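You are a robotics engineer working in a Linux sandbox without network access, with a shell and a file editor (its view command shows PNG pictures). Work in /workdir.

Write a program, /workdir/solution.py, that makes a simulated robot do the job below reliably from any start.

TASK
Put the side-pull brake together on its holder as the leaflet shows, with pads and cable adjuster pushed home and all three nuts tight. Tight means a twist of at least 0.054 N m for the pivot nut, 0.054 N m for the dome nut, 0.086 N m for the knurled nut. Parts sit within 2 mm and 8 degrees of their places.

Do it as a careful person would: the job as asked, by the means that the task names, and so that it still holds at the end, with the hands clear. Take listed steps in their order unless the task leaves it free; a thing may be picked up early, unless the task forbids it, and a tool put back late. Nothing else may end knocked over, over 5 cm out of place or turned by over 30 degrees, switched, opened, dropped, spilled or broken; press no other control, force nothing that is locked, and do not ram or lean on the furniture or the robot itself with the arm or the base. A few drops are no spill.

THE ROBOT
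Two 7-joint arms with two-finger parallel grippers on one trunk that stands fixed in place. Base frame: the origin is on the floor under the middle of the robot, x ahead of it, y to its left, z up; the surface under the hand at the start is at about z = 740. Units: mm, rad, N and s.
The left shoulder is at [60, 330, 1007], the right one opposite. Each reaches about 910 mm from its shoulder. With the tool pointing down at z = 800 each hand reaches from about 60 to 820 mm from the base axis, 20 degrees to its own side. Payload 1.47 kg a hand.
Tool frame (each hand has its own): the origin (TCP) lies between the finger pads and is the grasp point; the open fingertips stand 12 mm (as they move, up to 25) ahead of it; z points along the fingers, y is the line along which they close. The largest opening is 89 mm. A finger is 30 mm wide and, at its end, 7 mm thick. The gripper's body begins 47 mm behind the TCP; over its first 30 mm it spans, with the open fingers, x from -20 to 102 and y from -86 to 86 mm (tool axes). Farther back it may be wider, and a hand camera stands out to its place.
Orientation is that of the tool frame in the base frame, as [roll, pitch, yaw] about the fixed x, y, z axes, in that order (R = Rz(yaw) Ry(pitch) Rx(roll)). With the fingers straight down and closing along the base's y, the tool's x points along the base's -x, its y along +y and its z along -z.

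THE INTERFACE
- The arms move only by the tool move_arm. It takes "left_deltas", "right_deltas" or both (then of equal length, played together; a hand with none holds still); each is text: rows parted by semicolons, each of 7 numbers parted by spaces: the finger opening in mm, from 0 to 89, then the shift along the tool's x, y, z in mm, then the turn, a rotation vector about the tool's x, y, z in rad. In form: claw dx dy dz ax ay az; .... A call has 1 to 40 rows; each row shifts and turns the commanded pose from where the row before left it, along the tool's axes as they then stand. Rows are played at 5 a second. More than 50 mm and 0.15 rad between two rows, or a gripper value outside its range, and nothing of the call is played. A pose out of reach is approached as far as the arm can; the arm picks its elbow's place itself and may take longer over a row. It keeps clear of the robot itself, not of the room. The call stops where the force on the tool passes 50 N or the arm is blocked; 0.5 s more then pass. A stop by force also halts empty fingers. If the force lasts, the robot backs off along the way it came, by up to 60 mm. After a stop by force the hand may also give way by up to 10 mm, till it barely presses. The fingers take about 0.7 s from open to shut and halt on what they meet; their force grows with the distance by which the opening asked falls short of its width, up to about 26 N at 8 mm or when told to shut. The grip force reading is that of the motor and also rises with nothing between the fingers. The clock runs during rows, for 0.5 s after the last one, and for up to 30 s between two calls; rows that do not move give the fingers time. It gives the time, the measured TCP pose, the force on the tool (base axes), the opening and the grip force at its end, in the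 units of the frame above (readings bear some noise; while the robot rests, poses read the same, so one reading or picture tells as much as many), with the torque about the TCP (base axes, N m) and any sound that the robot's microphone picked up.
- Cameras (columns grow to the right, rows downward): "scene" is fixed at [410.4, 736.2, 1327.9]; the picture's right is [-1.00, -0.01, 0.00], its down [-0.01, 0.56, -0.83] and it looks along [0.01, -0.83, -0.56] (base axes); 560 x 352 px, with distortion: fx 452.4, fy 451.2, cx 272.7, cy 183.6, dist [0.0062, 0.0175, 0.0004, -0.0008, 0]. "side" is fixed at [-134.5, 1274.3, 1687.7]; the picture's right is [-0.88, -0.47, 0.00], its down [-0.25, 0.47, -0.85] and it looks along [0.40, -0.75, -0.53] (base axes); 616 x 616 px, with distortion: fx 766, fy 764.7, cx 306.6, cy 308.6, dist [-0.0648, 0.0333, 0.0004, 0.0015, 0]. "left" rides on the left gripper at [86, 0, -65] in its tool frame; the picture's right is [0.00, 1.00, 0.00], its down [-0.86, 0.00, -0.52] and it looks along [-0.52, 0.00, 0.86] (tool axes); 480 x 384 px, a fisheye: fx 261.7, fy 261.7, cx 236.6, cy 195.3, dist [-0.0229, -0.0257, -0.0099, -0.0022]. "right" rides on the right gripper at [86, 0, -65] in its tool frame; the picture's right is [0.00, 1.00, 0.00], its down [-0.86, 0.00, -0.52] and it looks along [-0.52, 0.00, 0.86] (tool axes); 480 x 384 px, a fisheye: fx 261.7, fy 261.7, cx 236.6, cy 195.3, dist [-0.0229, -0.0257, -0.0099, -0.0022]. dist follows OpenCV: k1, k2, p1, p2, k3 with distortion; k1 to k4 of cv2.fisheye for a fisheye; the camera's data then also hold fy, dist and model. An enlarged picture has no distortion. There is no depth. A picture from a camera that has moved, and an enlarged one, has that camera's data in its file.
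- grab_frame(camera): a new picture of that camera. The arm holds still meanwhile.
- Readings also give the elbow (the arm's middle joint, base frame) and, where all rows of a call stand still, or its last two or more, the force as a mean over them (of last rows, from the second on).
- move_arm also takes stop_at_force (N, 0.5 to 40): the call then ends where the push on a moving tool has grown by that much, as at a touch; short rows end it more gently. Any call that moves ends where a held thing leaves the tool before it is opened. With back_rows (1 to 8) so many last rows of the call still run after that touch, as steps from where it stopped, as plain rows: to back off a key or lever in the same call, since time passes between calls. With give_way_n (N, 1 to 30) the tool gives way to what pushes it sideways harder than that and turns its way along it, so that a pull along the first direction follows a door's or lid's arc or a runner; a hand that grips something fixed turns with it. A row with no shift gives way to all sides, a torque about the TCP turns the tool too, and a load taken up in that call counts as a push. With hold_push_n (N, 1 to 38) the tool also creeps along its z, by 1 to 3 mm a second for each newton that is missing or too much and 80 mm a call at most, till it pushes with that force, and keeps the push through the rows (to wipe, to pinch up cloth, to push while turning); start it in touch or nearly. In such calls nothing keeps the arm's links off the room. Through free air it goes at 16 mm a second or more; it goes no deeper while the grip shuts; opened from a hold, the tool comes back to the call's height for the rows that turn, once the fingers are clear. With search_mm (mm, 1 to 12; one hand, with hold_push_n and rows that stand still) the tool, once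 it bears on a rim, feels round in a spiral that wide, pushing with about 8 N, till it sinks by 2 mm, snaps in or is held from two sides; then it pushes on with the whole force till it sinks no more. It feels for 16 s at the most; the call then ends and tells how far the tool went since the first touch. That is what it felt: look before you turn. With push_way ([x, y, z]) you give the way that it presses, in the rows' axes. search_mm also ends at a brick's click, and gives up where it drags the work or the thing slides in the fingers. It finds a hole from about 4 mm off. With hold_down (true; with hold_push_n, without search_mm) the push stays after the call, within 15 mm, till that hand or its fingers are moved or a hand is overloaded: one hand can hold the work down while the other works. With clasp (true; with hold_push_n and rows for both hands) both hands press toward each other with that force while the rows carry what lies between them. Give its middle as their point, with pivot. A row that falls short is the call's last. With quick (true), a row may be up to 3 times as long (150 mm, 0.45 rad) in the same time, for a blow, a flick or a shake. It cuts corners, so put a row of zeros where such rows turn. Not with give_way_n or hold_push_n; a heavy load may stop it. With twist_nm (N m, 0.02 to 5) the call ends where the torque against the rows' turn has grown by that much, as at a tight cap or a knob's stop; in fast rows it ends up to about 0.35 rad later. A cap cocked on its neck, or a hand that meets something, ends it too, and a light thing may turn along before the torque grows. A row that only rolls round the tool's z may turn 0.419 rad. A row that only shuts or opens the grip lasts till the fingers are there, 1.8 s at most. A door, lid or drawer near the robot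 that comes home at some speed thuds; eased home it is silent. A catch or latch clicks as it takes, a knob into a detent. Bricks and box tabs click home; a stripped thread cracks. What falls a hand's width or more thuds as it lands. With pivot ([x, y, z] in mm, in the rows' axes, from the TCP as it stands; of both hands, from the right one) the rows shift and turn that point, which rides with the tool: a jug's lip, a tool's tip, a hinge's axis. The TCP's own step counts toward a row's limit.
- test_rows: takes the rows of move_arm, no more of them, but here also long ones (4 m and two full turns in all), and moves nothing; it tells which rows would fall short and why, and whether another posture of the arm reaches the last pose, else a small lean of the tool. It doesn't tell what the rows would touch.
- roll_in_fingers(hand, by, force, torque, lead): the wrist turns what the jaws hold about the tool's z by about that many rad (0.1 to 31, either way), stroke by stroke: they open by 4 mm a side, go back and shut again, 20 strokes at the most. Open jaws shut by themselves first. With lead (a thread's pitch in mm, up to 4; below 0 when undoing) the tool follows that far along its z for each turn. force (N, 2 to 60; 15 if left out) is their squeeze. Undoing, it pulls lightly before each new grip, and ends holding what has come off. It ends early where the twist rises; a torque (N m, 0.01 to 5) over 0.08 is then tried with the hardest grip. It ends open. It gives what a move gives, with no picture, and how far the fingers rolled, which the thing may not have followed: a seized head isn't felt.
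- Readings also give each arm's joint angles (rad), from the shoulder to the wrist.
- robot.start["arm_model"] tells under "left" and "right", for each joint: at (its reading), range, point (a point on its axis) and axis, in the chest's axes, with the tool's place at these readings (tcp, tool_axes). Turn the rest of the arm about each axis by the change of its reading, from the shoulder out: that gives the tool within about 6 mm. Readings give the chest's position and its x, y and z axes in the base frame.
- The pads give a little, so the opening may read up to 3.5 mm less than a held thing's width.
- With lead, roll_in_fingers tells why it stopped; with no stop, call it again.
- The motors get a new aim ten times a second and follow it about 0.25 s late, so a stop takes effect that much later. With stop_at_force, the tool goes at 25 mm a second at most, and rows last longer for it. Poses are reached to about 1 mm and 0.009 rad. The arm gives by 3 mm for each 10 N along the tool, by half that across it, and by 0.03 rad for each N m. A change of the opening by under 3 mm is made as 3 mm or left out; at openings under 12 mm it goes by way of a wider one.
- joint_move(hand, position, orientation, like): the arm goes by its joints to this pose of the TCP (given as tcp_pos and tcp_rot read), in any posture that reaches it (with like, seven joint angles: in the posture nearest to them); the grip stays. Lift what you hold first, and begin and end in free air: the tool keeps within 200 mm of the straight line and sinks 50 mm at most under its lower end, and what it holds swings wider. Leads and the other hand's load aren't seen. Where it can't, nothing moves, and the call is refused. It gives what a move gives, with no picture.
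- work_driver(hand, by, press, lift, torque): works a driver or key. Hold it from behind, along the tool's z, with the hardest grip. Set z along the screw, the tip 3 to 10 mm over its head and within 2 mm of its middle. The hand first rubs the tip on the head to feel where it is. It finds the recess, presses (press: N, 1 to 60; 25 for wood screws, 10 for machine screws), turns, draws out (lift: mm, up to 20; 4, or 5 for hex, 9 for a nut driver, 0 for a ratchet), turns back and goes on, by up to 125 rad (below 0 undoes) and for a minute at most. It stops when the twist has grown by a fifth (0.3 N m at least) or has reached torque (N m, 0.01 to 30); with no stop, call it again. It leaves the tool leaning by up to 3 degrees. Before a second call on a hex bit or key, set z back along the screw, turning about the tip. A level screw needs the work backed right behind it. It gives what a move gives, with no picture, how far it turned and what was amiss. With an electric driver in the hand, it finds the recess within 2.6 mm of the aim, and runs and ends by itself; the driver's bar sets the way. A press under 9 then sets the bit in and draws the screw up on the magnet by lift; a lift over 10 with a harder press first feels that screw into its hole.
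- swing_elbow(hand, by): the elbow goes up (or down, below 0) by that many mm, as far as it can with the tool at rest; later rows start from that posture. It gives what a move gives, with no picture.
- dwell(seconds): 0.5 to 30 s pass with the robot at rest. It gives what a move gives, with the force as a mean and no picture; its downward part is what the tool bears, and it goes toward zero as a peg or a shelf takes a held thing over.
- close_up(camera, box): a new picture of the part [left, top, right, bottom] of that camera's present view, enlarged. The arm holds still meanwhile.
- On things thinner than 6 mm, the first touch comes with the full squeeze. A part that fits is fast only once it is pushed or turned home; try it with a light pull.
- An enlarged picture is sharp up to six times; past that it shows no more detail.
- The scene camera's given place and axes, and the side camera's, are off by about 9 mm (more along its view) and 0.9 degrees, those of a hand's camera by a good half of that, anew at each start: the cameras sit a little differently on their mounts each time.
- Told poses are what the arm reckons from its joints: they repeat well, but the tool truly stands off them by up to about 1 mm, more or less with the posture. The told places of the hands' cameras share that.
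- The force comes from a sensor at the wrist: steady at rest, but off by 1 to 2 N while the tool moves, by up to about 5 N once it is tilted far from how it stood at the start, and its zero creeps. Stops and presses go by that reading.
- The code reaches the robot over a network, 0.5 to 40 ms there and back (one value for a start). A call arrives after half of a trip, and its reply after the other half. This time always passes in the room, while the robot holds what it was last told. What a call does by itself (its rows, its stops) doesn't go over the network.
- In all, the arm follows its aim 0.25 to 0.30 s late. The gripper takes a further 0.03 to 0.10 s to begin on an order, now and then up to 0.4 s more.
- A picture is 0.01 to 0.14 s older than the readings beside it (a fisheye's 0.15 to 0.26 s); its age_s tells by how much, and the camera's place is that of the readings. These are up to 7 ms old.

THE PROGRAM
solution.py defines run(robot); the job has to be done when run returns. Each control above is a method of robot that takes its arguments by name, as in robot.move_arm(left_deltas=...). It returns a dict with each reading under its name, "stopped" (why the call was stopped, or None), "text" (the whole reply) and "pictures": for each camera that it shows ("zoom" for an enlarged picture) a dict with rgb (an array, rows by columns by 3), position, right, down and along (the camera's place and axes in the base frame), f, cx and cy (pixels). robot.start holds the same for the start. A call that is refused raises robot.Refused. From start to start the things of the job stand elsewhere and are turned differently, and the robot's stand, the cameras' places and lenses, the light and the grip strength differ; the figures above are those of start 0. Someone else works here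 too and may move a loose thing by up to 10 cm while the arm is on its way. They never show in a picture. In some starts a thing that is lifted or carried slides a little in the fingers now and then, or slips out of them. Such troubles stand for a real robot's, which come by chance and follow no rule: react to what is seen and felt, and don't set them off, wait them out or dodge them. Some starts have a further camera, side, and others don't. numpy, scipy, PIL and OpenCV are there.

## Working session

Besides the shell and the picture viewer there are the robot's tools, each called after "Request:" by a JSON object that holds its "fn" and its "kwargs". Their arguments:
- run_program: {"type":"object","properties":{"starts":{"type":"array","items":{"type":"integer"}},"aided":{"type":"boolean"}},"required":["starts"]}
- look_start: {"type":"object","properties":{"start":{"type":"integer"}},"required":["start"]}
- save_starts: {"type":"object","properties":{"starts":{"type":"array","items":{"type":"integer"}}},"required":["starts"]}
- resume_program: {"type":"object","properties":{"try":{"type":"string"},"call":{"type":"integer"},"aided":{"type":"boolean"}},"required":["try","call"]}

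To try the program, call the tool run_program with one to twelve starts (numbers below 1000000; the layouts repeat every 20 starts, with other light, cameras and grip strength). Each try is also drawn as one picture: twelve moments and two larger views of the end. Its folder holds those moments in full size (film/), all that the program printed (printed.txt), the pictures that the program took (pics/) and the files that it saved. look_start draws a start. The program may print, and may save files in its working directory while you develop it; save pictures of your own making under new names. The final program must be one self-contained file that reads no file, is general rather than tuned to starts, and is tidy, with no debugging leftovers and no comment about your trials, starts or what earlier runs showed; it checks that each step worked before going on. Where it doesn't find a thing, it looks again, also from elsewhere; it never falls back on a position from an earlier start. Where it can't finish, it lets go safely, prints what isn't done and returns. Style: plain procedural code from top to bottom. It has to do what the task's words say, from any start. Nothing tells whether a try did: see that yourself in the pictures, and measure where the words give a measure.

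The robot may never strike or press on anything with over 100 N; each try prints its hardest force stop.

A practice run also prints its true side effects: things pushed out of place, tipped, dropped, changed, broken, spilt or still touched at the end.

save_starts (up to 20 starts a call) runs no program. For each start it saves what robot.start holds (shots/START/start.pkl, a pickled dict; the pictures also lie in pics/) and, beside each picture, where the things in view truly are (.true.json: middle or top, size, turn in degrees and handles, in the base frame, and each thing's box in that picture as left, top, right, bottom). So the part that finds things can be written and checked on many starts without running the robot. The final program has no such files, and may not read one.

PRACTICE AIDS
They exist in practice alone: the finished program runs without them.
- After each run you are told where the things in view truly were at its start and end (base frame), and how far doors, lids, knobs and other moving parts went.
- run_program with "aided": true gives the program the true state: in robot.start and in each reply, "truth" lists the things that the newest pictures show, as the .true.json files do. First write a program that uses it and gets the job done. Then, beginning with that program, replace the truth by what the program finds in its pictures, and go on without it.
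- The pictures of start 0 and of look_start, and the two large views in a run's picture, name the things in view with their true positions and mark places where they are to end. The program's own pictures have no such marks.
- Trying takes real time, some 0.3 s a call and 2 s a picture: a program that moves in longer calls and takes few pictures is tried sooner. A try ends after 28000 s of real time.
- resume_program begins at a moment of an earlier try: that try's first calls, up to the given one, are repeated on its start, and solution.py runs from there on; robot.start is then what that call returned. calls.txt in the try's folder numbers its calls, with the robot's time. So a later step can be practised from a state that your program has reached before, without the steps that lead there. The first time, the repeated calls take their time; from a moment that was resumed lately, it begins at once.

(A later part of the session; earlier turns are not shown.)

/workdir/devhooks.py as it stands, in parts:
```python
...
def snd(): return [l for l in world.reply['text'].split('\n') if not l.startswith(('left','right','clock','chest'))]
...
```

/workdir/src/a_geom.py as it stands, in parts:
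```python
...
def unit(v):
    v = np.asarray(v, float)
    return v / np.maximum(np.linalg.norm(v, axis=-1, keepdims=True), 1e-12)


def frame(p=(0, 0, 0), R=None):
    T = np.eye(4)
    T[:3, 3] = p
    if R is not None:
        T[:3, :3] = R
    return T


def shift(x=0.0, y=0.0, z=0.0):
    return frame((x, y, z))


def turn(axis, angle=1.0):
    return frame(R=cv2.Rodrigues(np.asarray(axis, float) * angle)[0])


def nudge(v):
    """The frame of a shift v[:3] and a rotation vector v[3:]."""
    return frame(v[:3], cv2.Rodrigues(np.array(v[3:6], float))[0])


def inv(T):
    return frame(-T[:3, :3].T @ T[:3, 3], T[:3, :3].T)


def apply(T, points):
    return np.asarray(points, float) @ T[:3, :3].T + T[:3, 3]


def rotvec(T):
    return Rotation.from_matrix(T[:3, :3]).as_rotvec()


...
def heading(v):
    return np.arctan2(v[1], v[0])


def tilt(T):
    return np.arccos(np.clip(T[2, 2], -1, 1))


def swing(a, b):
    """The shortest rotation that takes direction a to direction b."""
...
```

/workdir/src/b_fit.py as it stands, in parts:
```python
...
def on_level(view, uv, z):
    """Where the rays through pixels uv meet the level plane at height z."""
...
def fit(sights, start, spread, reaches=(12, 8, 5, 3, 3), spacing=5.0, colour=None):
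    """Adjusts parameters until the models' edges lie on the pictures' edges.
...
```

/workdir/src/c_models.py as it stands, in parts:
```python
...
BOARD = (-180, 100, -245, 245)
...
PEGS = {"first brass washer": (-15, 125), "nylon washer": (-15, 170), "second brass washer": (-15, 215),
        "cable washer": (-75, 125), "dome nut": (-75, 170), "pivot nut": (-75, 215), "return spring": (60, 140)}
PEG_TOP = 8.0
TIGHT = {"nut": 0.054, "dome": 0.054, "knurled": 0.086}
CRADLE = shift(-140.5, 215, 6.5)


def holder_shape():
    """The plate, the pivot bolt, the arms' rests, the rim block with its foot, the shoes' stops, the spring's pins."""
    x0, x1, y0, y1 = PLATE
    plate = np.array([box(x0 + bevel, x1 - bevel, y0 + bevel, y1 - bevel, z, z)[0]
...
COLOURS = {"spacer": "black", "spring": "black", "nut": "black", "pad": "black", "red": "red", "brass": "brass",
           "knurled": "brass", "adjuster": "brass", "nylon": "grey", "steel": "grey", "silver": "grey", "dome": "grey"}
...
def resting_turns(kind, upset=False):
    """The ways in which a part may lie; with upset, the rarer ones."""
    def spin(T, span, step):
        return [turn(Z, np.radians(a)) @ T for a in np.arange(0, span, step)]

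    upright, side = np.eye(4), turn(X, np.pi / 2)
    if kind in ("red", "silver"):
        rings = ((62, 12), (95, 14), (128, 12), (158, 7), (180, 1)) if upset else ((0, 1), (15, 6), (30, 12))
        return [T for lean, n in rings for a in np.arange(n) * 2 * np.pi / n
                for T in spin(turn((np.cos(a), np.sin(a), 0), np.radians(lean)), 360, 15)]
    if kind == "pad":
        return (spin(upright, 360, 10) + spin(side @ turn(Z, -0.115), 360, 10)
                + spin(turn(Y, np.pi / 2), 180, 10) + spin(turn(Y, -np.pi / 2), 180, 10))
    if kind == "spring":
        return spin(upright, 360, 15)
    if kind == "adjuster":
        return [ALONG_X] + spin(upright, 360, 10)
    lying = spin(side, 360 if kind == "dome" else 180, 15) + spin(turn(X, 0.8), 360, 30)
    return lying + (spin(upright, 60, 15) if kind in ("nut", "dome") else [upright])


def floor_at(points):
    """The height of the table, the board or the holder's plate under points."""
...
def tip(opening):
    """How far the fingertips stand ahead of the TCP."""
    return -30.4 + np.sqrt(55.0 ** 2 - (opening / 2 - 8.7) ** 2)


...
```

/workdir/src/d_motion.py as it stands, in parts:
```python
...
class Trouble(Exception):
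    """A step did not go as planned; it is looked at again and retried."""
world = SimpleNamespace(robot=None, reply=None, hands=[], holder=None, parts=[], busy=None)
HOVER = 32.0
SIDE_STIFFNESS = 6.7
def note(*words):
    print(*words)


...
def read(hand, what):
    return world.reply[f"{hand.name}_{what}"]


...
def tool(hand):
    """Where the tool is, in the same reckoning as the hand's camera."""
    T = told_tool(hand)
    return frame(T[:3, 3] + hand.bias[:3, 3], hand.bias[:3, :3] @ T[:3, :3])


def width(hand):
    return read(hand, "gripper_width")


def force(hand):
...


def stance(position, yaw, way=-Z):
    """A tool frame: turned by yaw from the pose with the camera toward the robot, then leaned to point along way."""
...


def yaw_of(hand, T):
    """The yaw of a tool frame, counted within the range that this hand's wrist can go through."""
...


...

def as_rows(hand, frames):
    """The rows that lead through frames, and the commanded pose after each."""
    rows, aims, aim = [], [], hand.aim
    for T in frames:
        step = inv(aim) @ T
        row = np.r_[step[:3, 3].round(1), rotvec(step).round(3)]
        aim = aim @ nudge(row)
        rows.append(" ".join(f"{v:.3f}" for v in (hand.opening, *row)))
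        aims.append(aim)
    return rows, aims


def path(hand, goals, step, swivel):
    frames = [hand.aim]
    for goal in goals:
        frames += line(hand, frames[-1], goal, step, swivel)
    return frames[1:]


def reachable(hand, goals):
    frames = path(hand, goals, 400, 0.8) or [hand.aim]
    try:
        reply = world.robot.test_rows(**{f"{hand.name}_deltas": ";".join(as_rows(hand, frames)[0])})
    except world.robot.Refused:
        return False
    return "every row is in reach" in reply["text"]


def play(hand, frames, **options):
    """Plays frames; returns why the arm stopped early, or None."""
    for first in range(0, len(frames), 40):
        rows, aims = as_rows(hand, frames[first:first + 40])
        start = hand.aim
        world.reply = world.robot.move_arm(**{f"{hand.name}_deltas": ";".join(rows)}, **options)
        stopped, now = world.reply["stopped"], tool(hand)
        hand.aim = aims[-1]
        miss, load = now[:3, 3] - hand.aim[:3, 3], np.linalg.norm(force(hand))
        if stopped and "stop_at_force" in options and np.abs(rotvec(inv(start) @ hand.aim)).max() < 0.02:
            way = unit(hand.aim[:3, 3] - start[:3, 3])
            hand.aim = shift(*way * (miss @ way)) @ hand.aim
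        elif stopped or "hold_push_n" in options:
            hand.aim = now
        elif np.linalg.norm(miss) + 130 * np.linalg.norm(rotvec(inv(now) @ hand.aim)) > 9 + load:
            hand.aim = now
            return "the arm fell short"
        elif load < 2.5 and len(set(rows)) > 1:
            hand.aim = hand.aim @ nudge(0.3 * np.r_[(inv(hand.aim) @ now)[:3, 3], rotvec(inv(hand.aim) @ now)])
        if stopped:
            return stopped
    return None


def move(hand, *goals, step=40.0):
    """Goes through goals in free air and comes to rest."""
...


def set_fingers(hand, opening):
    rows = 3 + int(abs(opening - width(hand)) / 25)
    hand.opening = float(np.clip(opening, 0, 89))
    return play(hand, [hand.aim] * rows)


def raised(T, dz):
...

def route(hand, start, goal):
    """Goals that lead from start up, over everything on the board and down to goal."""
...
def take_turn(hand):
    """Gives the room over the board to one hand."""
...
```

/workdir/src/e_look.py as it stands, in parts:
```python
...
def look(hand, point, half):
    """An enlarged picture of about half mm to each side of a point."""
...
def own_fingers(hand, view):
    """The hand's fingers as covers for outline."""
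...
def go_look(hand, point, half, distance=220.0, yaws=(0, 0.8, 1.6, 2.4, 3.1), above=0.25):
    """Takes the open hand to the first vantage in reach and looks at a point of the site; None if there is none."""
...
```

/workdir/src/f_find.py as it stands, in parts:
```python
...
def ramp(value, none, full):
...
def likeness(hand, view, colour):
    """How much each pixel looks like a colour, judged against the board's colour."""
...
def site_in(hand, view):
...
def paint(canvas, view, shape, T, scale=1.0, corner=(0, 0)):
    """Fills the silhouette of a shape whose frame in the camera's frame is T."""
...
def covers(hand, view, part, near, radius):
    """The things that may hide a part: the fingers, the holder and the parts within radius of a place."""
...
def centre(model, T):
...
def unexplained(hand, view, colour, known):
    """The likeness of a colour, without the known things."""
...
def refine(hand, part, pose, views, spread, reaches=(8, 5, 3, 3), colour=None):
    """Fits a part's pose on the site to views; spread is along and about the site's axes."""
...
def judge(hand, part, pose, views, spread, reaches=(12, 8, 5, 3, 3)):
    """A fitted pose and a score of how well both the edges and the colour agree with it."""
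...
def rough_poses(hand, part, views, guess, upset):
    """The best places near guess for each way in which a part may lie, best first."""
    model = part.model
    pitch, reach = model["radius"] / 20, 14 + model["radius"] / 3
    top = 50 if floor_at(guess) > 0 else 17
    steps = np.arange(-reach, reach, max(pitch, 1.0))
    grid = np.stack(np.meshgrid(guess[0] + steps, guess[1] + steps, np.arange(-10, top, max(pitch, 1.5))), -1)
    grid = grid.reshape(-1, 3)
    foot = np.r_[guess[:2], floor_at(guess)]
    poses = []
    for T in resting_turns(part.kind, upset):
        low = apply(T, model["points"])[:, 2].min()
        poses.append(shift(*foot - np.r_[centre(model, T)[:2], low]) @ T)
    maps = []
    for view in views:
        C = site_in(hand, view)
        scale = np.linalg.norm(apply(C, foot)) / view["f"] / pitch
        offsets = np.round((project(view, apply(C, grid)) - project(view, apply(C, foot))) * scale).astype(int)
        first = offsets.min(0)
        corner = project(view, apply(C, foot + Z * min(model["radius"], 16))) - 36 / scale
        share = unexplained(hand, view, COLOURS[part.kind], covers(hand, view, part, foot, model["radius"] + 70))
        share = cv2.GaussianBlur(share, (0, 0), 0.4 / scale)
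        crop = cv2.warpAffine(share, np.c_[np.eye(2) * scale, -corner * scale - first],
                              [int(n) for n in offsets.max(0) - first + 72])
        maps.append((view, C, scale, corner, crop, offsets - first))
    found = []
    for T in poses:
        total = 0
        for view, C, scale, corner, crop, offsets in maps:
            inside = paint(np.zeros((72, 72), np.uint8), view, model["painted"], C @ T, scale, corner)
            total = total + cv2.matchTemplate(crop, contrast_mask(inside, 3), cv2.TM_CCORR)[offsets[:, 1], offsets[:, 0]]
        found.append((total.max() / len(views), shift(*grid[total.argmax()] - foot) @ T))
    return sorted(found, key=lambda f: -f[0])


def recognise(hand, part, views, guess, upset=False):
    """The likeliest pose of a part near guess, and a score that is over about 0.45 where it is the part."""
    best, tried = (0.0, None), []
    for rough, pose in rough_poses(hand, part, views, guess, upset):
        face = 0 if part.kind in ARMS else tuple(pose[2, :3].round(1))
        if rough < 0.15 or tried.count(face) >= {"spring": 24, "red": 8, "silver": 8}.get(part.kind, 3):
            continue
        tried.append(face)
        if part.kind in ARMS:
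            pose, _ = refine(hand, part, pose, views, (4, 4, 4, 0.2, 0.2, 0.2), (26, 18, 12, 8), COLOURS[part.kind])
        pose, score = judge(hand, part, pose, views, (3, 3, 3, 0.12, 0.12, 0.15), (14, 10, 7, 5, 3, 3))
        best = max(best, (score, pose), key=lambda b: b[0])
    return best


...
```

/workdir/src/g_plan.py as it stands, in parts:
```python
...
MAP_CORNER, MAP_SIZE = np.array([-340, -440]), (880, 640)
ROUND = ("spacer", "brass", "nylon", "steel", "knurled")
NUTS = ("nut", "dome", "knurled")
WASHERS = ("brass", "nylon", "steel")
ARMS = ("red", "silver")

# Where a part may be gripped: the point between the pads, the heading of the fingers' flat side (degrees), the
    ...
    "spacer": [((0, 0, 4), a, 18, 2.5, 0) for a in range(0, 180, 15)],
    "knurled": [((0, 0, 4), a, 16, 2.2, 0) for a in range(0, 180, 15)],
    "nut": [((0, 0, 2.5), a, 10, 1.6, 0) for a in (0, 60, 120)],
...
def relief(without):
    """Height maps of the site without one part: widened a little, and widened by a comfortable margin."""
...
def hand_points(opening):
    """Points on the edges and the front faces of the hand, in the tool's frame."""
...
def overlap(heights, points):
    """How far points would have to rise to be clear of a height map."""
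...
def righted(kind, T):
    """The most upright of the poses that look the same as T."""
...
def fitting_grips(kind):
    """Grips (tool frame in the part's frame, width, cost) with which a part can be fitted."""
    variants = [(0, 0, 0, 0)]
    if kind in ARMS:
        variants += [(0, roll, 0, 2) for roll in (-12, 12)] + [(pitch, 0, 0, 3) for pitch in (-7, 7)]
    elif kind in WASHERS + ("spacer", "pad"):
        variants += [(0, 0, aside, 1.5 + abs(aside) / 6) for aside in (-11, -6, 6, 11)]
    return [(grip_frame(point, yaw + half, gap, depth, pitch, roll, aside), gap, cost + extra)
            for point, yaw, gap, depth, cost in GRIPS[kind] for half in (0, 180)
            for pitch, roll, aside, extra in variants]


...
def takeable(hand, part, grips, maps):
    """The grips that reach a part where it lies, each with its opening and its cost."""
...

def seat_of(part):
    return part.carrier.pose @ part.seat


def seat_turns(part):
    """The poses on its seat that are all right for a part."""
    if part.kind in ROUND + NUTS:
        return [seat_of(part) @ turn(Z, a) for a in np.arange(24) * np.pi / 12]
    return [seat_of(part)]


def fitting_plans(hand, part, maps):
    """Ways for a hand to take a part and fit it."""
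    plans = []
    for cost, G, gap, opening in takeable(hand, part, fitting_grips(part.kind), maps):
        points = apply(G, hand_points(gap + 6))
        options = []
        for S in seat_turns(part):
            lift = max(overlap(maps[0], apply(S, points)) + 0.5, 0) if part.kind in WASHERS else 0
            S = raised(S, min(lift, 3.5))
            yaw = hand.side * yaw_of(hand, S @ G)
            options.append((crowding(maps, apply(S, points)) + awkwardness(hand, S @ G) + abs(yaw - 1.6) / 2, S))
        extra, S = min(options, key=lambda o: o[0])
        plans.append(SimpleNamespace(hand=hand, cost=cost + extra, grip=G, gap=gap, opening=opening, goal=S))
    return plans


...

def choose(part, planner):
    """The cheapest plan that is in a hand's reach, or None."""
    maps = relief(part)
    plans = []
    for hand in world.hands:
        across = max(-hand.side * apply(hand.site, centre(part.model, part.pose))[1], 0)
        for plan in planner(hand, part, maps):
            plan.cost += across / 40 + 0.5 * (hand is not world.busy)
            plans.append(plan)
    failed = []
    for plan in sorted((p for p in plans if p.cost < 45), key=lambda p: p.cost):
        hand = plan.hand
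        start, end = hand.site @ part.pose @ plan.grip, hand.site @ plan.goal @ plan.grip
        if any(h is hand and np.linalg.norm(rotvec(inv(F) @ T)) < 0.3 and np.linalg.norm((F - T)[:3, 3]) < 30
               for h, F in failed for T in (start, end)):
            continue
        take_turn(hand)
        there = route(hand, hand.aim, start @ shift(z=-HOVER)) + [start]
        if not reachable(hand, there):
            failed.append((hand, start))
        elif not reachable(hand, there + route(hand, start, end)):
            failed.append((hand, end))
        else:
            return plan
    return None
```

View /workdir/pics/a.png

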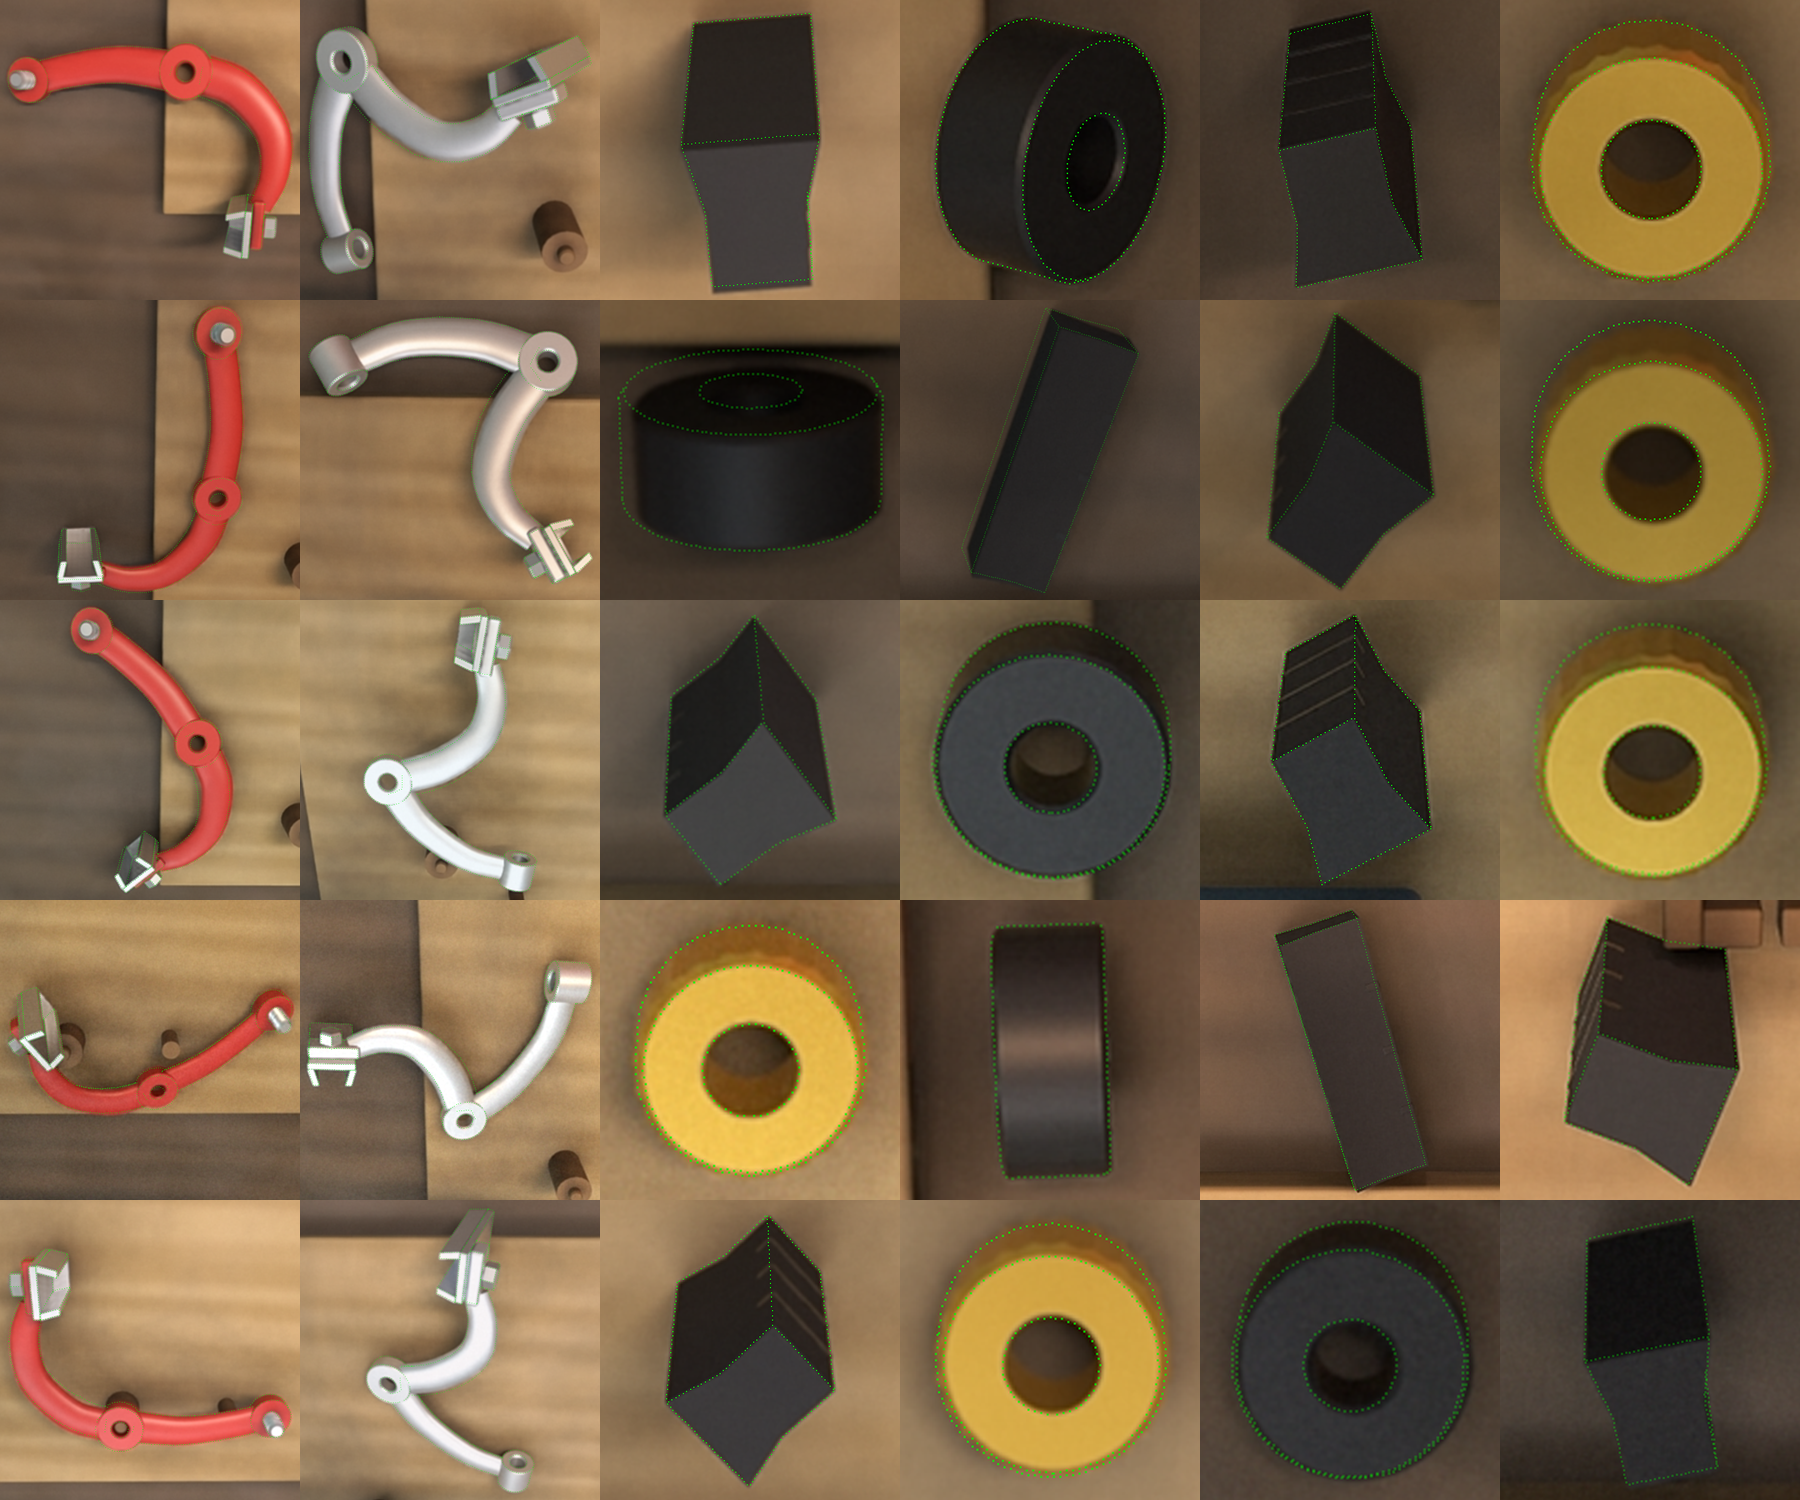

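```bash
cd /workdir; cp -r src src_bak_0130; python3 - <<'EOF'
import re
def sub(f,a,b,n=1):
    s=open(f).read(); assert s.count(a)>=1,(f,a); open(f,'w').write(s.replace(a,b) if n==0 else s.replace(a,b,n))
def cut(f,start,end,new):
    s=open(f).read(); i=s.index(start); j=s.index(end,i) if end else len(s); open(f,'w').write(s[:i]+new+s[j:])

# ---- models
f='src/c_models.py'
sub(f,'''CRADLE = shift(-140.5, 215, 6.5)
''','''CRADLE = shift(-140.5, 215, 6.5)
ROUND = ("spacer", "brass", "nylon", "steel", "knurled")
NUTS = ("nut", "dome", "knurled")
WASHERS = ("brass", "nylon", "steel")
ARMS = ("red", "silver")
''')
sub(f,'if kind in ("red", "silver"):','if kind in ARMS:')
sub('src/g_plan.py','''ROUND = ("spacer", "brass", "nylon", "steel", "knurled")
NUTS = ("nut", "dome", "knurled")
WASHERS = ("brass", "nylon", "steel")
ARMS = ("red", "silver")
''','')

# ---- motion
f='src/d_motion.py'
cut(f,'def as_rows','def path','''def as_rows(hand, frames, openings):
    """The rows that lead through frames, and the commanded pose after each."""
    rows, aims, aim = [], [], hand.aim
    for T, opening in zip(frames, openings):
        step = inv(aim) @ T
        row = np.r_[step[:3, 3].round(1), rotvec(step).round(3)]
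        aim = aim @ nudge(row)
        rows.append(" ".join(f"{v:.3f}" for v in (opening, *row)))
        aims.append(aim)
    return rows, aims


''')
cut(f,'def reachable','        stopped, now =','''def reachable(hand, goals):
    frames = path(hand, goals, 400, 0.8) or [hand.aim]
    rows, _ = as_rows(hand, frames, [hand.opening] * len(frames))
    try:
        reply = world.robot.test_rows(**{f"{hand.name}_deltas": ";".join(rows)})
    except world.robot.Refused:
        return False
    return "every row is in reach" in reply["text"]


def play(hand, frames, openings=None, **options):
    """Plays frames; returns why the arm stopped early, or None."""
    openings = openings or [hand.opening] * len(frames)
    for first in range(0, len(frames), 40):
        rows, aims = as_rows(hand, frames[first:first + 40], openings[first:first + 40])
        start = hand.aim
        try:
            world.reply = world.robot.move_arm(**{f"{hand.name}_deltas": ";".join(rows)}, **options)
        except world.robot.Refused as refusal:
            raise Trouble(f"a move was refused: {refusal}")
''')
sub(f,'elif stopped or "hold_push_n" in options:','elif stopped:')
sub(f,'''    rows = 3 + int(abs(opening - width(hand)) / 25)
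    hand.opening = float(np.clip(opening, 0, 89))
    return play(hand, [hand.aim] * rows)''','''    hand.opening = float(np.clip(opening, 0, 89))
    play(hand, [hand.aim] * 2)''')

# ---- finding
f='src/f_find.py'
sub(f,'''    poses = []
    for T in resting_turns''','''    afloat = 0 if part.kind in ARMS else 0.1 * ramp(np.abs(grid[:, 2] - floor_at(grid)), 1.5, 5)
    poses = []
    for T in resting_turns''')
sub(f,'''        total = 0
        for view, C,''','''        total = -afloat * len(views)
        for view, C,''')
cut(f,'def recognise',None,'''def clearance(part, pose):
    """How far a part is over the floor or the peg that it would rest on."""
    points = apply(pose, part.model["points"])
    gaps = [(points[:, 2] - floor_at(points)).min()]
    if any(np.linalg.norm(centre(part.model, pose)[:2] - peg) < 14 for peg in PEGS.values()):
        gaps += [points[:, 2].min() - PEG_TOP, points[:, 2].min() - PEG_TOP - 4]
    return min(gaps, key=abs)


def recognise(hand, part, views, guess, upset=False):
    """The likeliest pose of a part near guess, and a score that is over about 0.45 where it is the part."""
    best, tried = (0.0, None), []
    for rough, pose in rough_poses(hand, part, views, guess, upset):
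        face = 0 if part.kind in ARMS else tuple(pose[2, :3].round(1))
        if rough < 0.15 or tried.count(face) >= {"spring": 24, "red": 8, "silver": 8}.get(part.kind, 3):
            continue
        tried.append(face)
        if part.kind in ARMS:
            pose, _ = refine(hand, part, pose, views, (4, 4, 4, 0.2, 0.2, 0.2), (26, 18, 12, 8), COLOURS[part.kind])
        pose, score = judge(hand, part, pose, views, (3, 3, 3, 0.12, 0.12, 0.15), (14, 10, 7, 5, 3, 3))
        if part.kind not in ARMS:
            score *= 1 - 0.2 * ramp(abs(clearance(part, pose)), 2, 6)
        best = max(best, (score, pose), key=lambda b: b[0])
    return best


def settled(hand, part, pose, views):
    """The pose of a small part, made to rest exactly on what is under it and fitted again."""
    pose = righted(part.kind, pose)
    if part.kind in ARMS:
        return pose
    middle = centre(part.model, pose)
    upright = tilt(pose) < (0.06 if part.kind == "pad" else 0.14)
    rest = shift(*middle) @ swing(pose[:3, 2], Z) @ shift(*-middle) @ pose if upright else pose
    gap, lean = clearance(part, rest), 1e-5 if upright else 0.05
    if abs(gap) > 3.5:
        return pose
    return refine(hand, part, raised(rest, -gap), views, (2, 2, 1e-3, lean, lean, 0.05))[0]


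def blobs(hand, view, colour, radius):
    """Places (strength, point) where something of a colour and about this radius lies that isn't known yet."""
    known = covers(hand, view, None, np.zeros(3), 1000)
    per_mm = view["f"] / (view["cam"][2, 3] - hand.site[2, 3])

    def disc(mm):
        return cv2.getStructuringElement(cv2.MORPH_ELLIPSE, (int(mm * per_mm) | 1,) * 2)

    share = cv2.morphologyEx(unexplained(hand, view, colour, known), cv2.MORPH_OPEN, disc(2.5))
    share = share - cv2.morphologyEx(likeness(hand, view, colour), cv2.MORPH_OPEN, disc(28))
    size = min(0.45 * radius, 17)
    share = cv2.GaussianBlur(np.maximum(share, 0), (0, 0), size * per_mm) * max(size / 8, 1)
    peaks = np.argwhere((share >= cv2.dilate(share, disc(3 * size))) & (share > 0.12))
    points = apply(inv(hand.site), on_level(view, peaks[:, ::-1], hand.site[2, 3] + 5))
    return [(share[v, u] * (0.4 if p[0] > BOARD[1] + 28 else 1), p) for (v, u), p in zip(peaks, points)
            if BOARD[0] - 68 < p[0] < BOARD[1] + 140 and 8 < min(u, v) and max(u, v) < len(share) - 8]


def nearest_hand(place):
    y = apply(world.hands[0].site, place)[1]
    return max(world.hands, key=lambda hand: hand.side * y + 100 * (hand is world.busy))


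def examine(wanted, place, upset):
    """Looks closely at a place from several sides and takes note of the wanted part that lies there, if one does."""
    hand, views = nearest_hand(place), []
    half = max(part.model["radius"] for part in wanted) + 30
    kinds = {part.kind: part for part in reversed(wanted)}
    score = 0
    for yaws in ((0, 0.5, 3.1), (1.9, 1.5, 2.4, 1.1), (3.4, 3.0, 2.6, 0.9)):
        views += filter(None, [go_look(hand, place, half, 220, yaws, 0.1)])
        if len(views) < 2:
            continue
        results = [(*recognise(hand, part, views, place), part) for part in kinds.values()]
        if upset:
            results += [(*recognise(hand, part, views, place, True), part) for part in kinds.values() if part.kind in ARMS]
        score, pose, part = max(results, key=lambda r: r[0])
        note("examined", hand.name, place.round(), [(r[2].kind, round(r[0], 2)) for r in results], views[-1]["n"])
        if not 0.3 < score < 0.62:
            break
    if score < 0.42:
        return
    rivals = {p.kind: p for p in world.parts if not p.fitted and COLOURS[p.kind] == COLOURS[part.kind]
              and p.kind not in (*kinds, *ARMS) and part.kind not in ARMS}
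    if all(recognise(hand, rival, views, place)[0] < score + 0.08 for rival in rivals.values()):
        part.pose = settled(hand, part, pose, views)
        note("  found", part.name, apply(hand.site, centre(part.model, part.pose)).round(1), round(np.degrees(tilt(part.pose))))


def survey(hand, places=None, yaws=(0, 0.8, 1.6, 2.4, 3.1)):
    """Wide views of some places, or of the hand's half of the table."""
    places = places or [(x, hand.side * y, 0) for x, y in ((55, 90), (55, 280), (-135, 280), (-135, 90))]
    return [(hand, view) for view in (go_look(hand, place, 135, 340, yaws, 0.3) for place in places) if view]


def search(views, wanted, thorough=False):
    """Looks closely at whatever in the wide views might be one of the wanted parts."""
    for colour in ("brass", "black", "grey", "red"):
        seen = []
        while len(seen) < 5 and (missing := [p for p in wanted if p.pose is None and COLOURS[p.kind] == colour]):
            radii = {60 if p.kind in ARMS else min(p.model["radius"], 12) for p in missing}
            found = [(strength, point) for hand, view in views for radius in radii
                     for strength, point in blobs(hand, view, colour, radius)
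                     if (thorough or strength > 0.25) and all(np.linalg.norm(point - p) > 14 for p in seen)]
            if not found:
                break
            note("blobs", colour, [(round(s, 2), p[:2].round()) for s, p in sorted(found, key=lambda b: -b[0])[:4]])
            seen.append(max(found, key=lambda blob: blob[0])[1])
            examine(missing, seen[-1], thorough)


def seat_of(part):
    return part.carrier.pose @ part.seat


def off_seat(part, point):
    """How far a point is from the line along which a part goes onto its seat, and how far back along it."""
    offset = apply(inv(part.carrier.pose), point) - part.seat[:3, 3]
    return np.linalg.norm(np.cross(offset, part.back)), offset @ part.back


def sight_fitted(hand, part, view, outs):
    """The pose of a part on its pin or in its slot, tried at these distances from its seat; None if it isn't there."""
    tries = []
    for out in outs:
        for angle in (0, 0.35, 0.7) if part.kind in ("nut", "dome") else (0,):
            pose = part.carrier.pose @ shift(*part.back * out) @ part.seat @ turn(Z, angle)
            spread = np.r_[0.7 + 0.8 * part.back, 0.02, 0.08 if part.kind == "adjuster" else 0.02,
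                           0.15 if part.kind in NUTS else 0.03]
            pose, quality = refine(hand, part, pose, [view], spread, (12, 8, 5, 3, 3))
            inside = paint(np.zeros(view["rgb"].shape[:2], np.uint8), view, part.model["painted"], site_in(hand, view) @ pose)
            colour = (likeness(hand, view, COLOURS[part.kind]) * inside).sum() / max(inside.sum(), 1)
            tries.append((np.sqrt(quality * colour), pose))
    score, pose = max(tries, key=lambda t: t[0])
    note("seat", part.name, round(score, 2), (inv(seat_of(part)) @ pose)[:3, 3].round(2), np.degrees(rotvec(inv(seat_of(part)) @ pose)).round(1), view["n"])
    return pose if score > 0.35 else None


def look_at_seat(hand, part):
    """Looks for a part on or over its seat from two sides."""
    for yaws in ((1.6, 1.1, 2.1), (0, 3.1, 0.5)):
        view = go_look(hand, centre(part.model, seat_of(part)), part.model["radius"] + 25, 170, yaws, 0.2)
        pose = view and sight_fitted(hand, part, view, np.arange(0, part.travel, 2.5))
        if pose is not None:
            return pose
    return None


def locate(part):
    """Finds a part again: on its seat or close to where it last was, else anywhere on the table."""
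    hands = world.hands
    if part.last is not None:
        hand = nearest_hand(part.last)
        hands = sorted(hands, key=lambda h: h is not hand)
        place = np.r_[part.last[:2], floor_at(part.last) + 5]
        if np.linalg.norm((part.last - centre(part.model, seat_of(part)))[:2]) < 30:
            part.pose = look_at_seat(hand, part)
        else:
            examine([part], place, True)
        if part.pose is None:
            search(survey(hand, [place]), [part], part.kind in ARMS)
    for yaws, thorough in (((0, 0.8, 1.6, 2.4, 3.1), part.kind in ARMS), ((2.4, 1.6, 3.1, 0.8), True)):
        for hand in hands:
            if part.pose is None:
                search(survey(hand, None, yaws), [part], thorough)
    if part.pose is None:
        raise Trouble(f"the {part.name} was not found")
''')

# ---- planning
f='src/g_plan.py'
cut(f,'def seat_of','def seat_turns','')
sub(f,'''    plans = []
    for cost, G, gap, opening in takeable(hand, part, fitting_grips(part.kind), maps):''','''    plans, best_yaw = [], 3.1 if part.kind in NUTS and hand.side > 0 else 1.6
    for cost, G, gap, opening in takeable(hand, part, fitting_grips(part.kind), maps):''')
sub(f,'abs(yaw - 1.6) / 2, S))','abs(yaw - best_yaw), S))')
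sub(f,'[((0, 0, 4), a, 16, 2.2, 0) for a in range(0, 180, 15)]','[((0, 0, 4), a, 16, 1.8, 0) for a in range(0, 180, 15)]')
cut(f,'def choose',None,'''def alike(hand, T, others):
    """How many of the pairs (hand, tool frame) are close to this one."""
    return sum(h is hand and np.linalg.norm(rotvec(inv(F) @ T)) < 0.3 and np.linalg.norm((F - T)[:3, 3]) < 30
               for h, F in others)


def choose(part, planner):
    """The cheapest plan that is in a hand's reach, or None; grips that have been tried count against a plan."""
    maps = relief(part)
    plans = []
    for hand in world.hands:
        across = max(-hand.side * apply(hand.site, centre(part.model, part.pose))[1], 0)
        for plan in planner(hand, part, maps):
            if plan.cost < 40:
                plan.cost += (across / 40 + 0.5 * (hand is not world.busy)
                              + 3 * alike(hand, hand.site @ part.pose @ plan.grip, part.tried))
                plans.append(plan)
    failed = []
    for plan in sorted(plans, key=lambda p: p.cost):
        hand = plan.hand
        start, end = hand.site @ part.pose @ plan.grip, hand.site @ plan.goal @ plan.grip
        if alike(hand, start, failed) or alike(hand, end, failed):
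            continue
        take_turn(hand)
        there = route(hand, hand.aim, start @ shift(z=-HOVER)) + [start]
        if not reachable(hand, there):
            failed.append((hand, start))
        elif not reachable(hand, there + route(hand, start, end)):
            failed.append((hand, end))
        else:
            part.tried.append((hand, start))
            note("PLAN", planner.__name__, part.name, hand.name, round(plan.cost, 1), plan.opening, plan.grip[:3, 3].round(1), "yaws", round(yaw_of(hand, start), 2), round(yaw_of(hand, end), 2), "leans", np.degrees(np.arccos(-np.clip([start[2, 2], end[2, 2]], -1, 1))).round(), "z", plan.goal[2, 3].round(1), "unreachable", len(failed))
            return plan
    note("no plan", planner.__name__, len(plans), len(failed))
    return None
''')
EOF
cat > src/h_work.py <<'EOF'


# ---------------------------------------------------------------- taking and setting down

def approach(hand, goal, step, limit):
    """Goes straight to goal in short rows; returns whether something was touched on the way."""
    frames = path(hand, [goal], step, 0.02)
    stopped = play(hand, frames, stop_at_force=limit) if frames else None
    if stopped and "as much as was asked" not in stopped:
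        raise Trouble(stopped)
    play(hand, [hand.aim] * 2)
    return bool(stopped)


def check_grip(plan, part):
    if not plan.gap - 3.5 < width(plan.hand) < plan.gap + 3:
        plan.hand.held = None
        raise Trouble(f"the {part.name} is not in the fingers")


def grasp(plan, part):
    """Closes the fingers on a part after a last look at it from just above."""
    hand, model, pose = plan.hand, part.model, part.pose
    goals = route(hand, hand.aim, hand.site @ pose @ plan.grip @ shift(z=-HOVER))
    move(hand, goals[0])
    hand.opening = plan.opening
    move(hand, *goals[1:])
    part.pose, part.last = None, centre(model, pose)
    view = look(hand, apply(hand.site, part.last), model["radius"] + 12)
    spread = (2, 2, 1, 0.02, 0.02, 0.03) if part.kind in ARMS else (2, 2, 1e-3, 1e-5, 1e-5, 0.04)
    if off_seat(part, pose[:3, 3])[0] > 2:
        pose, score = judge(hand, part, pose, [view], spread, (22, 15, 10, 6, 4, 3))
        note("hover", part.name, round(score, 2), (centre(model, pose) - part.last).round(1), view["n"])
        if score < 0.38:
            raise Trouble(f"the {part.name} is not where it was")
    goal = hand.site @ pose @ plan.grip
    flat = part.kind in WASHERS and abs(apply(pose @ plan.grip, (0, 0, tip(plan.gap)))[2] - floor_at(part.last)) < 0.6
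    move(hand, goal @ shift(z=-20))
    if not approach(hand, goal @ shift(z=-5), 3, 5):
        approach(hand, goal @ shift(z=2 * flat), 1, 3)
    miss = inv(goal) @ tool(hand)
    note("reached", flat, miss[:3, 3].round(2), force(hand))
    if miss[2, 3] < -2:
        raise Trouble(f"the fingers could not get round the {part.name}")
    if flat:
        miss[2, 3] = 0
        play(hand, [hand.aim @ shift(z=0.8)] * 2)
    hand.held = inv(plan.grip @ shift(miss[0, 3], 0, miss[2, 3]))
    set_fingers(hand, 0)
    note("closed", width(hand), plan.gap, read(hand, "grasp_force"), force(hand))
    check_grip(plan, part)


def lift(plan, part):
    hand = plan.hand
    move(hand, raised(hand.aim, 5), step=2.5)
    if force(hand)[2] < -7:
        hand.held = None
        raise Trouble(f"the {part.name} does not come loose")
    move(hand, raised(hand.aim, 30), step=10)
    check_grip(plan, part)


def let_go(hand):
    hand.held = None
    set_fingers(hand, width(hand) + 6)
    move(hand, hand.aim @ shift(z=-12), step=4)
    move(hand, hand.aim @ shift(z=-33), step=17)


def put_down(hand, part, pose):
    """Sets the held part down at a pose on the site, by touch."""
    goal = hand.site @ pose @ inv(hand.held)
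    move(hand, *route(hand, hand.aim, raised(goal, 14)))
    touched = approach(hand, raised(goal, -1.5), 1.2, 3)
    note("put down", touched, (tool(hand) - goal)[:3, 3].round(1), force(hand))
    part.last = centre(part.model, pose)
    let_go(hand)


def take(part):
    """Grips a part so that it can be fitted; one that lies on its side is first set upright."""
    for _ in range(4):
        if part.pose is None:
            locate(part)
        pose = part.pose
        if plan := choose(part, fitting_plans):
            grasp(plan, part)
            return plan, pose
        if not (plan := choose(part, turning_plans)):
            part.pose, part.last = None, centre(part.model, pose)
            break
        grasp(plan, part)
        lift(plan, part)
        put_down(plan.hand, part, plan.goal)
    raise Trouble(f"the {part.name} cannot be gripped as it lies")


# ---------------------------------------------------------------- fitting

def carry_along(thing, pose):
    """Notes a new pose for a thing and for all that is fitted to it."""
    for part in world.parts:
        if part.fitted and part.carrier is thing:
            carry_along(part, pose @ inv(thing.pose) @ part.pose)
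    thing.pose = pose


def sight_held(hand, part, view):
    """Measures how a part sits in the fingers, and searches more widely if it has slid."""
    pivot = centre(part.model, hand.held)

    def held(q):
        return shift(*pivot) @ nudge(q) @ shift(*-pivot) @ hand.held

    def attempt(start, spread):
        return fit(lambda q: [(view, part.model, inv(hand.mount) @ held(q), own_fingers(hand, view))], start, spread,
                   (16, 11, 7, 5, 3, 3), 4)

    q, quality = attempt(np.zeros(6), (1.5, 1, 1.5, 0.05, 0.05, 0.04) if part.kind in ARMS
                         else (1.5, 1, 1e-3, 0.01, 0.05, 0.04))
    note("held", part.name, q[:3].round(2), np.degrees(q[3:]).round(1), round(quality, 2), view["n"])
    if quality < 0.5:
        tries = [attempt((x, 0, z, 0, pitch, 0), (2, 1, 2, 0.05, 0.12, 0.05))
                 for x, z in ((0, 0), (-4, 0), (4, 0), (0, 4), (-8, 0), (8, 0)) for pitch in (0, -0.2, 0.2)]
        q, quality = max(tries + [(q, quality + 0.08)], key=lambda t: t[1])
        note("  wider", q[:3].round(2), np.degrees(q[3:]).round(1), round(quality, 2))
    hand.held = held(q)


def sight_holder(hand, view, hiding=()):
    """Measures where the holder stands and how the arms are swung; returns the site's frame as the view has it."""
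    things = [world.holder] + [p for p in world.parts if p.fitted]
    arms = [p for p in things if p.kind in ARMS]
    C, H, hiding = site_in(hand, view), world.holder.pose, own_fingers(hand, view) + list(hiding)

    def swung(p, r):
        """The change of a thing's pose, in the holder's frame."""
        for k, arm in enumerate(arms):
            if p is arm or p.carrier is arm:
                return shift(*r[6 + 3 * k:8 + 3 * k]) @ turn(Z, r[8 + 3 * k])
        return np.eye(4)

    def sights(r):
        frames = [C @ H @ nudge(r) @ swung(p, r) @ inv(H) @ p.pose for p in things]
        return [(view, p.model, T, hiding + [(o.model, U) for o, U in zip(things, frames) if o is not p])
                for p, T in zip(things, frames)]

    spread = np.r_[2, 2, 0.4, 0.002, 0.002, 0.01, [0.2, 0.2, 0.015] * len(arms)]
    r, quality = fit(sights, 0 * spread, spread, (18, 12, 8, 5, 3, 3))
    if quality < 0.3:
        note("holder lost", round(quality, 2), view["n"])
        raise Trouble("the holder is not where it was")
    for arm in arms:
        carry_along(arm, H @ swung(arm, r) @ inv(H) @ arm.pose)
    carry_along(world.holder, H @ shift(*r[:2]) @ turn(Z, r[5]))
    note("holder", r[:3].round(2), round(quality, 2), "at", world.holder.pose[:2, 3].round(1), np.degrees(heading(world.holder.pose[:, 0])).round(1), "arms", [(np.degrees(heading((inv(world.holder.pose) @ a.pose)[:, 0])).round(1), (inv(world.holder.pose) @ a.pose)[:2, 3].round(1)) for a in arms])
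    return hand.site @ H @ nudge(r) @ inv(world.holder.pose)


def slide(hand, way, goal, step, limit, zero):
    """Goes along way, on a pin or in a slot, as far as goal and yields to side forces; returns what is left."""
    left = np.inf
    for _ in range(4):
        touched = approach(hand, shift(*way * (way @ (goal - hand.aim)[:3, 3])) @ hand.aim, step, limit)
        push = force(hand) - zero
        aside = push - way * (way @ push)
        before, left = left, way @ (goal - tool(hand))[:3, 3]
        note("slide", touched, round(left, 2), push.round(1))
        if np.linalg.norm(aside) > 1.5:
            hand.aim = shift(*aside / SIDE_STIFFNESS + 0.2 * unit(aside)) @ hand.aim
        if not touched or left < 0.6 or (np.linalg.norm(aside) < 1.5 and left > before - 0.3):
            break
    return left


def guide_in(plan, part):
    """Brings a held part to the mouth of its seat and a little way in.

    Returns the way in, the tool's frame once the part is seated, and the force reading in free air.
    """
    hand, back = plan.hand, part.back
    rest, site = inv(part.carrier.pose) @ plan.goal, hand.site
    outside = part.travel - back @ (rest - part.seat)[:3, 3]

    def tool_at(out):
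        return site @ part.carrier.pose @ shift(*back * (outside + out)) @ rest @ inv(hand.held)

    move(hand, *route(hand, hand.aim, raised(tool_at(9), 2)))
    for _ in range(4):
        check_grip(plan, part)
        mouth = (tool_at(0) @ hand.held)[:3, 3]
        view = look(hand, mouth + Z * (6 if part.kind == "pad" else -6), 70 if part.kind in ARMS else 45)
        sight_held(hand, part, view)
        site = sight_holder(hand, view, [(part.model, inv(hand.mount) @ hand.held)])
        way = -(site @ part.carrier.pose)[:3, :3] @ back
        move(hand, tool_at(3.5), step=5)
        zero = force(hand)
        note("above", (inv(tool_at(0)) @ tool(hand))[:3, 3].round(2))
        depth = 3 - slide(hand, way, tool_at(-3), 0.8, 4, zero)
        note("entry", (inv(tool_at(0)) @ tool(hand))[:3, 3].round(2), force(hand))
        if depth > (-0.6 if part.kind == "dome" else 1.6):
            return way, tool_at(-outside), zero
        hand.held = inv(tool(hand)) @ shift(*-way * depth) @ tool(hand) @ hand.held
        move(hand, shift(*-way * 6) @ hand.aim, step=3)
    raise Trouble(f"the {part.name} does not go in")


def slide_home(hand, way, seated, zero):
    """Slides a part that has entered on to its seat; returns how far it stays short."""
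    if way @ (seated - hand.aim)[:3, 3] > 5:
        slide(hand, way, shift(*-way * 3) @ seated, 2, 8, zero)
    return slide(hand, way, seated, 0.8, 4, zero)


def press(hand, way, newtons, zero):
    """Pushes along way with a force while evening out side forces, and eases off again."""
    trail = [hand.aim]
    for _ in range(14):
        push = force(hand) - zero
        along = -way @ push
        if along >= newtons:
            break
        deeper = min((newtons + 1.5 - along) / (SIDE_STIFFNESS - 4.2 * abs(way[2])), 4 if along > 2 else 2)
        play(hand, [shift(*way * deeper + 0.7 * (push + along * way) / SIDE_STIFFNESS) @ hand.aim] * 2)
        note("  press", (force(hand) - zero).round(1), (inv(hand.site) @ tool(hand))[:3, 3].round(1), snd())
        trail.append(hand.aim)
    play(hand, trail[-1:] * 2 + trail[::-1] + trail[:1])


def holds_fast(hand, way, zero):
    """Tries the gripped part with a light pull against way, and gives it back."""
    start = hand.aim
    for out in (2, 3.5, 5):
        play(hand, [shift(*-way * out) @ start] * 2)
        pull = way @ (force(hand) - zero)
        note("  pull", out, (force(hand) - zero).round(1), (inv(hand.site) @ tool(hand))[:3, 3].round(1))
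        if pull > 3:
            break
    play(hand, [start] * 2)
    return pull > 3


def push_pad(hand, top):
    """Pushes a pad home with the shut fingertips; top is the middle of its upper end."""
    goal = stance(top + Z * tip(0), yaw_of(hand, hand.aim))
    hand.opening = 0.0
    move(hand, raised(goal, 6))
    zero = force(hand)
    approach(hand, raised(goal, -2), 1, 3)
    note("top", (tool(hand) - goal)[:3, 3].round(1))
    press(hand, -Z, 30, zero)
    move(hand, raised(hand.aim, 12), step=6)
    hand.opening = 30.0
    move(hand, raised(hand.aim, 28))


# ---------------------------------------------------------------- turning nuts

def twist(hand):
    return read(hand, "moment")[2]


def stroke_range(hand, part, at, opening):
    """The widest span of yaws through which the open hand can turn round a nut at tool position at."""
    heights, points = relief(part)[0], hand_points(opening)
    yaws, now = np.sort(hand.side * np.arange(0.1, 4.7, 0.1)), yaw_of(hand, hand.aim)
    clash = np.array([max(overlap(heights, apply(inv(hand.site) @ stance(at, yaw), points)), 0) for yaw in yaws])
    spans = sorted(((i, j) for i in range(len(yaws)) for j in range(i + 8, len(yaws))),
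                   key=lambda s: 30 * clash[s[0]:s[1] + 1].max() + s[0] - s[1] + 5 * max(yaws[s[0]] + 1.9 - now, 0))
    for i, j in spans[:200:7]:
        here = hand.aim[:3, 3]
        if reachable(hand, [stance(here, yaws[i] - 0.2), stance(here, yaws[j] + 0.15)]):
            note("range", yaws[i].round(1), yaws[j].round(1), clash[i:j + 1].max().round(1))
            return yaws[i], yaws[j]
    raise Trouble("the wrist has no room to turn")


def stroke(hand, axis, yaw_end, lowest, step):
    """Turns the gripped nut clockwise about a point of its axis, following its thread; returns whether it resisted."""
    start, angle, frames = hand.aim, 0.0, []
    span, drop = yaw_of(hand, start) - yaw_end, max(start[2, 3] - lowest, 0)
    while angle < span - 0.01:
        angle = min(angle + (step if drop - angle / (2 * np.pi) > 1.3 else 0.14), span)
        frames.append(shift(*axis - Z * min(angle / (2 * np.pi), drop)) @ turn(Z, -angle) @ shift(*-axis) @ start)
    stopped = play(hand, frames, twist_nm=0.05)
    if stopped and "torque" not in stopped:
        raise Trouble(stopped)
    return bool(stopped)


def wrench(hand, yaw_end, enough, rest):
    """Turns on in small steps till the twist is enough or dies away; returns the greatest twist."""
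    at, yaw, most = hand.aim[:3, 3], yaw_of(hand, hand.aim), 0
    for k in range(1, 15):
        if most >= enough or yaw - 0.05 * k < yaw_end or (k > 5 and most < 0.04):
            break
        play(hand, [stance(at, yaw - 0.05 * k)] * 2)
        most = max(most, twist(hand) - rest)
        note("  fine", twist(hand), width(hand), snd())
    return most


def screw_down(plan, part, seated, zero):
    """Turns a nut that sits on its thread, stroke by stroke, till it is tight."""
    hand, wanted, lowest = plan.hand, TIGHT[part.kind], seated[2, 3] - 0.2
    loose, period = (plan.gap + 4, 0.05) if part.kind == "knurled" else (plan.gap + 6, np.pi / 3)
    axis = (hand.aim @ hand.held)[:3, 3]
    low, high = stroke_range(hand, part, (*axis[:2], lowest), loose)
    rest, turned, most, stops = twist(hand), 0.0, 0.0, 0
    while turned < 2 * np.pi * (part.travel + 2):
        before = yaw_of(hand, hand.aim)
        resisted = stroke(hand, axis, low, lowest, 0.4 if hand.held is None else 0.14)
        turned += max(before - yaw_of(hand, hand.aim), 0.3)
        note("stroke", resisted, round(turned, 1), round(hand.aim[2, 3] - seated[2, 3], 1), (force(hand) - zero).round(1), twist(hand), width(hand), snd())
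        if resisted:
            now = wrench(hand, low - 0.15, wanted + 0.07, rest)
            most, stops = max(most, now), stops + (now > wanted)
            if most >= wanted + 0.07 or (stops >= 3 and most >= 1.3 * wanted):
                return
        if hand.held is not None:
            fast = holds_fast(hand, -Z, zero)
            note("ENGAGED", part.name, fast)
            hand.held, part.last = None, centre(part.model, seat_of(part))
        yaw = yaw_of(hand, hand.aim)
        back = int((high - yaw) / period) * period
        axis = np.r_[axis[:2], hand.aim[2, 3]]
        frames = [stance(axis, yaw + s * back) for s in np.r_[np.linspace(0, 1, int(back / 0.38) + 2)[1:], 1, 1, 1]]
        play(hand, [hand.aim] + frames, [loose] * len(frames) + [0])
        check_grip(plan, part)
        axis[:2] += 0.5 * (force(hand) - zero)[:2] / SIDE_STIFFNESS
        hand.aim = stance(axis, yaw + back) if False else hand.aim
    raise Trouble(f"the {part.name} does not come tight")
EOF
```

```text
(no output)
```

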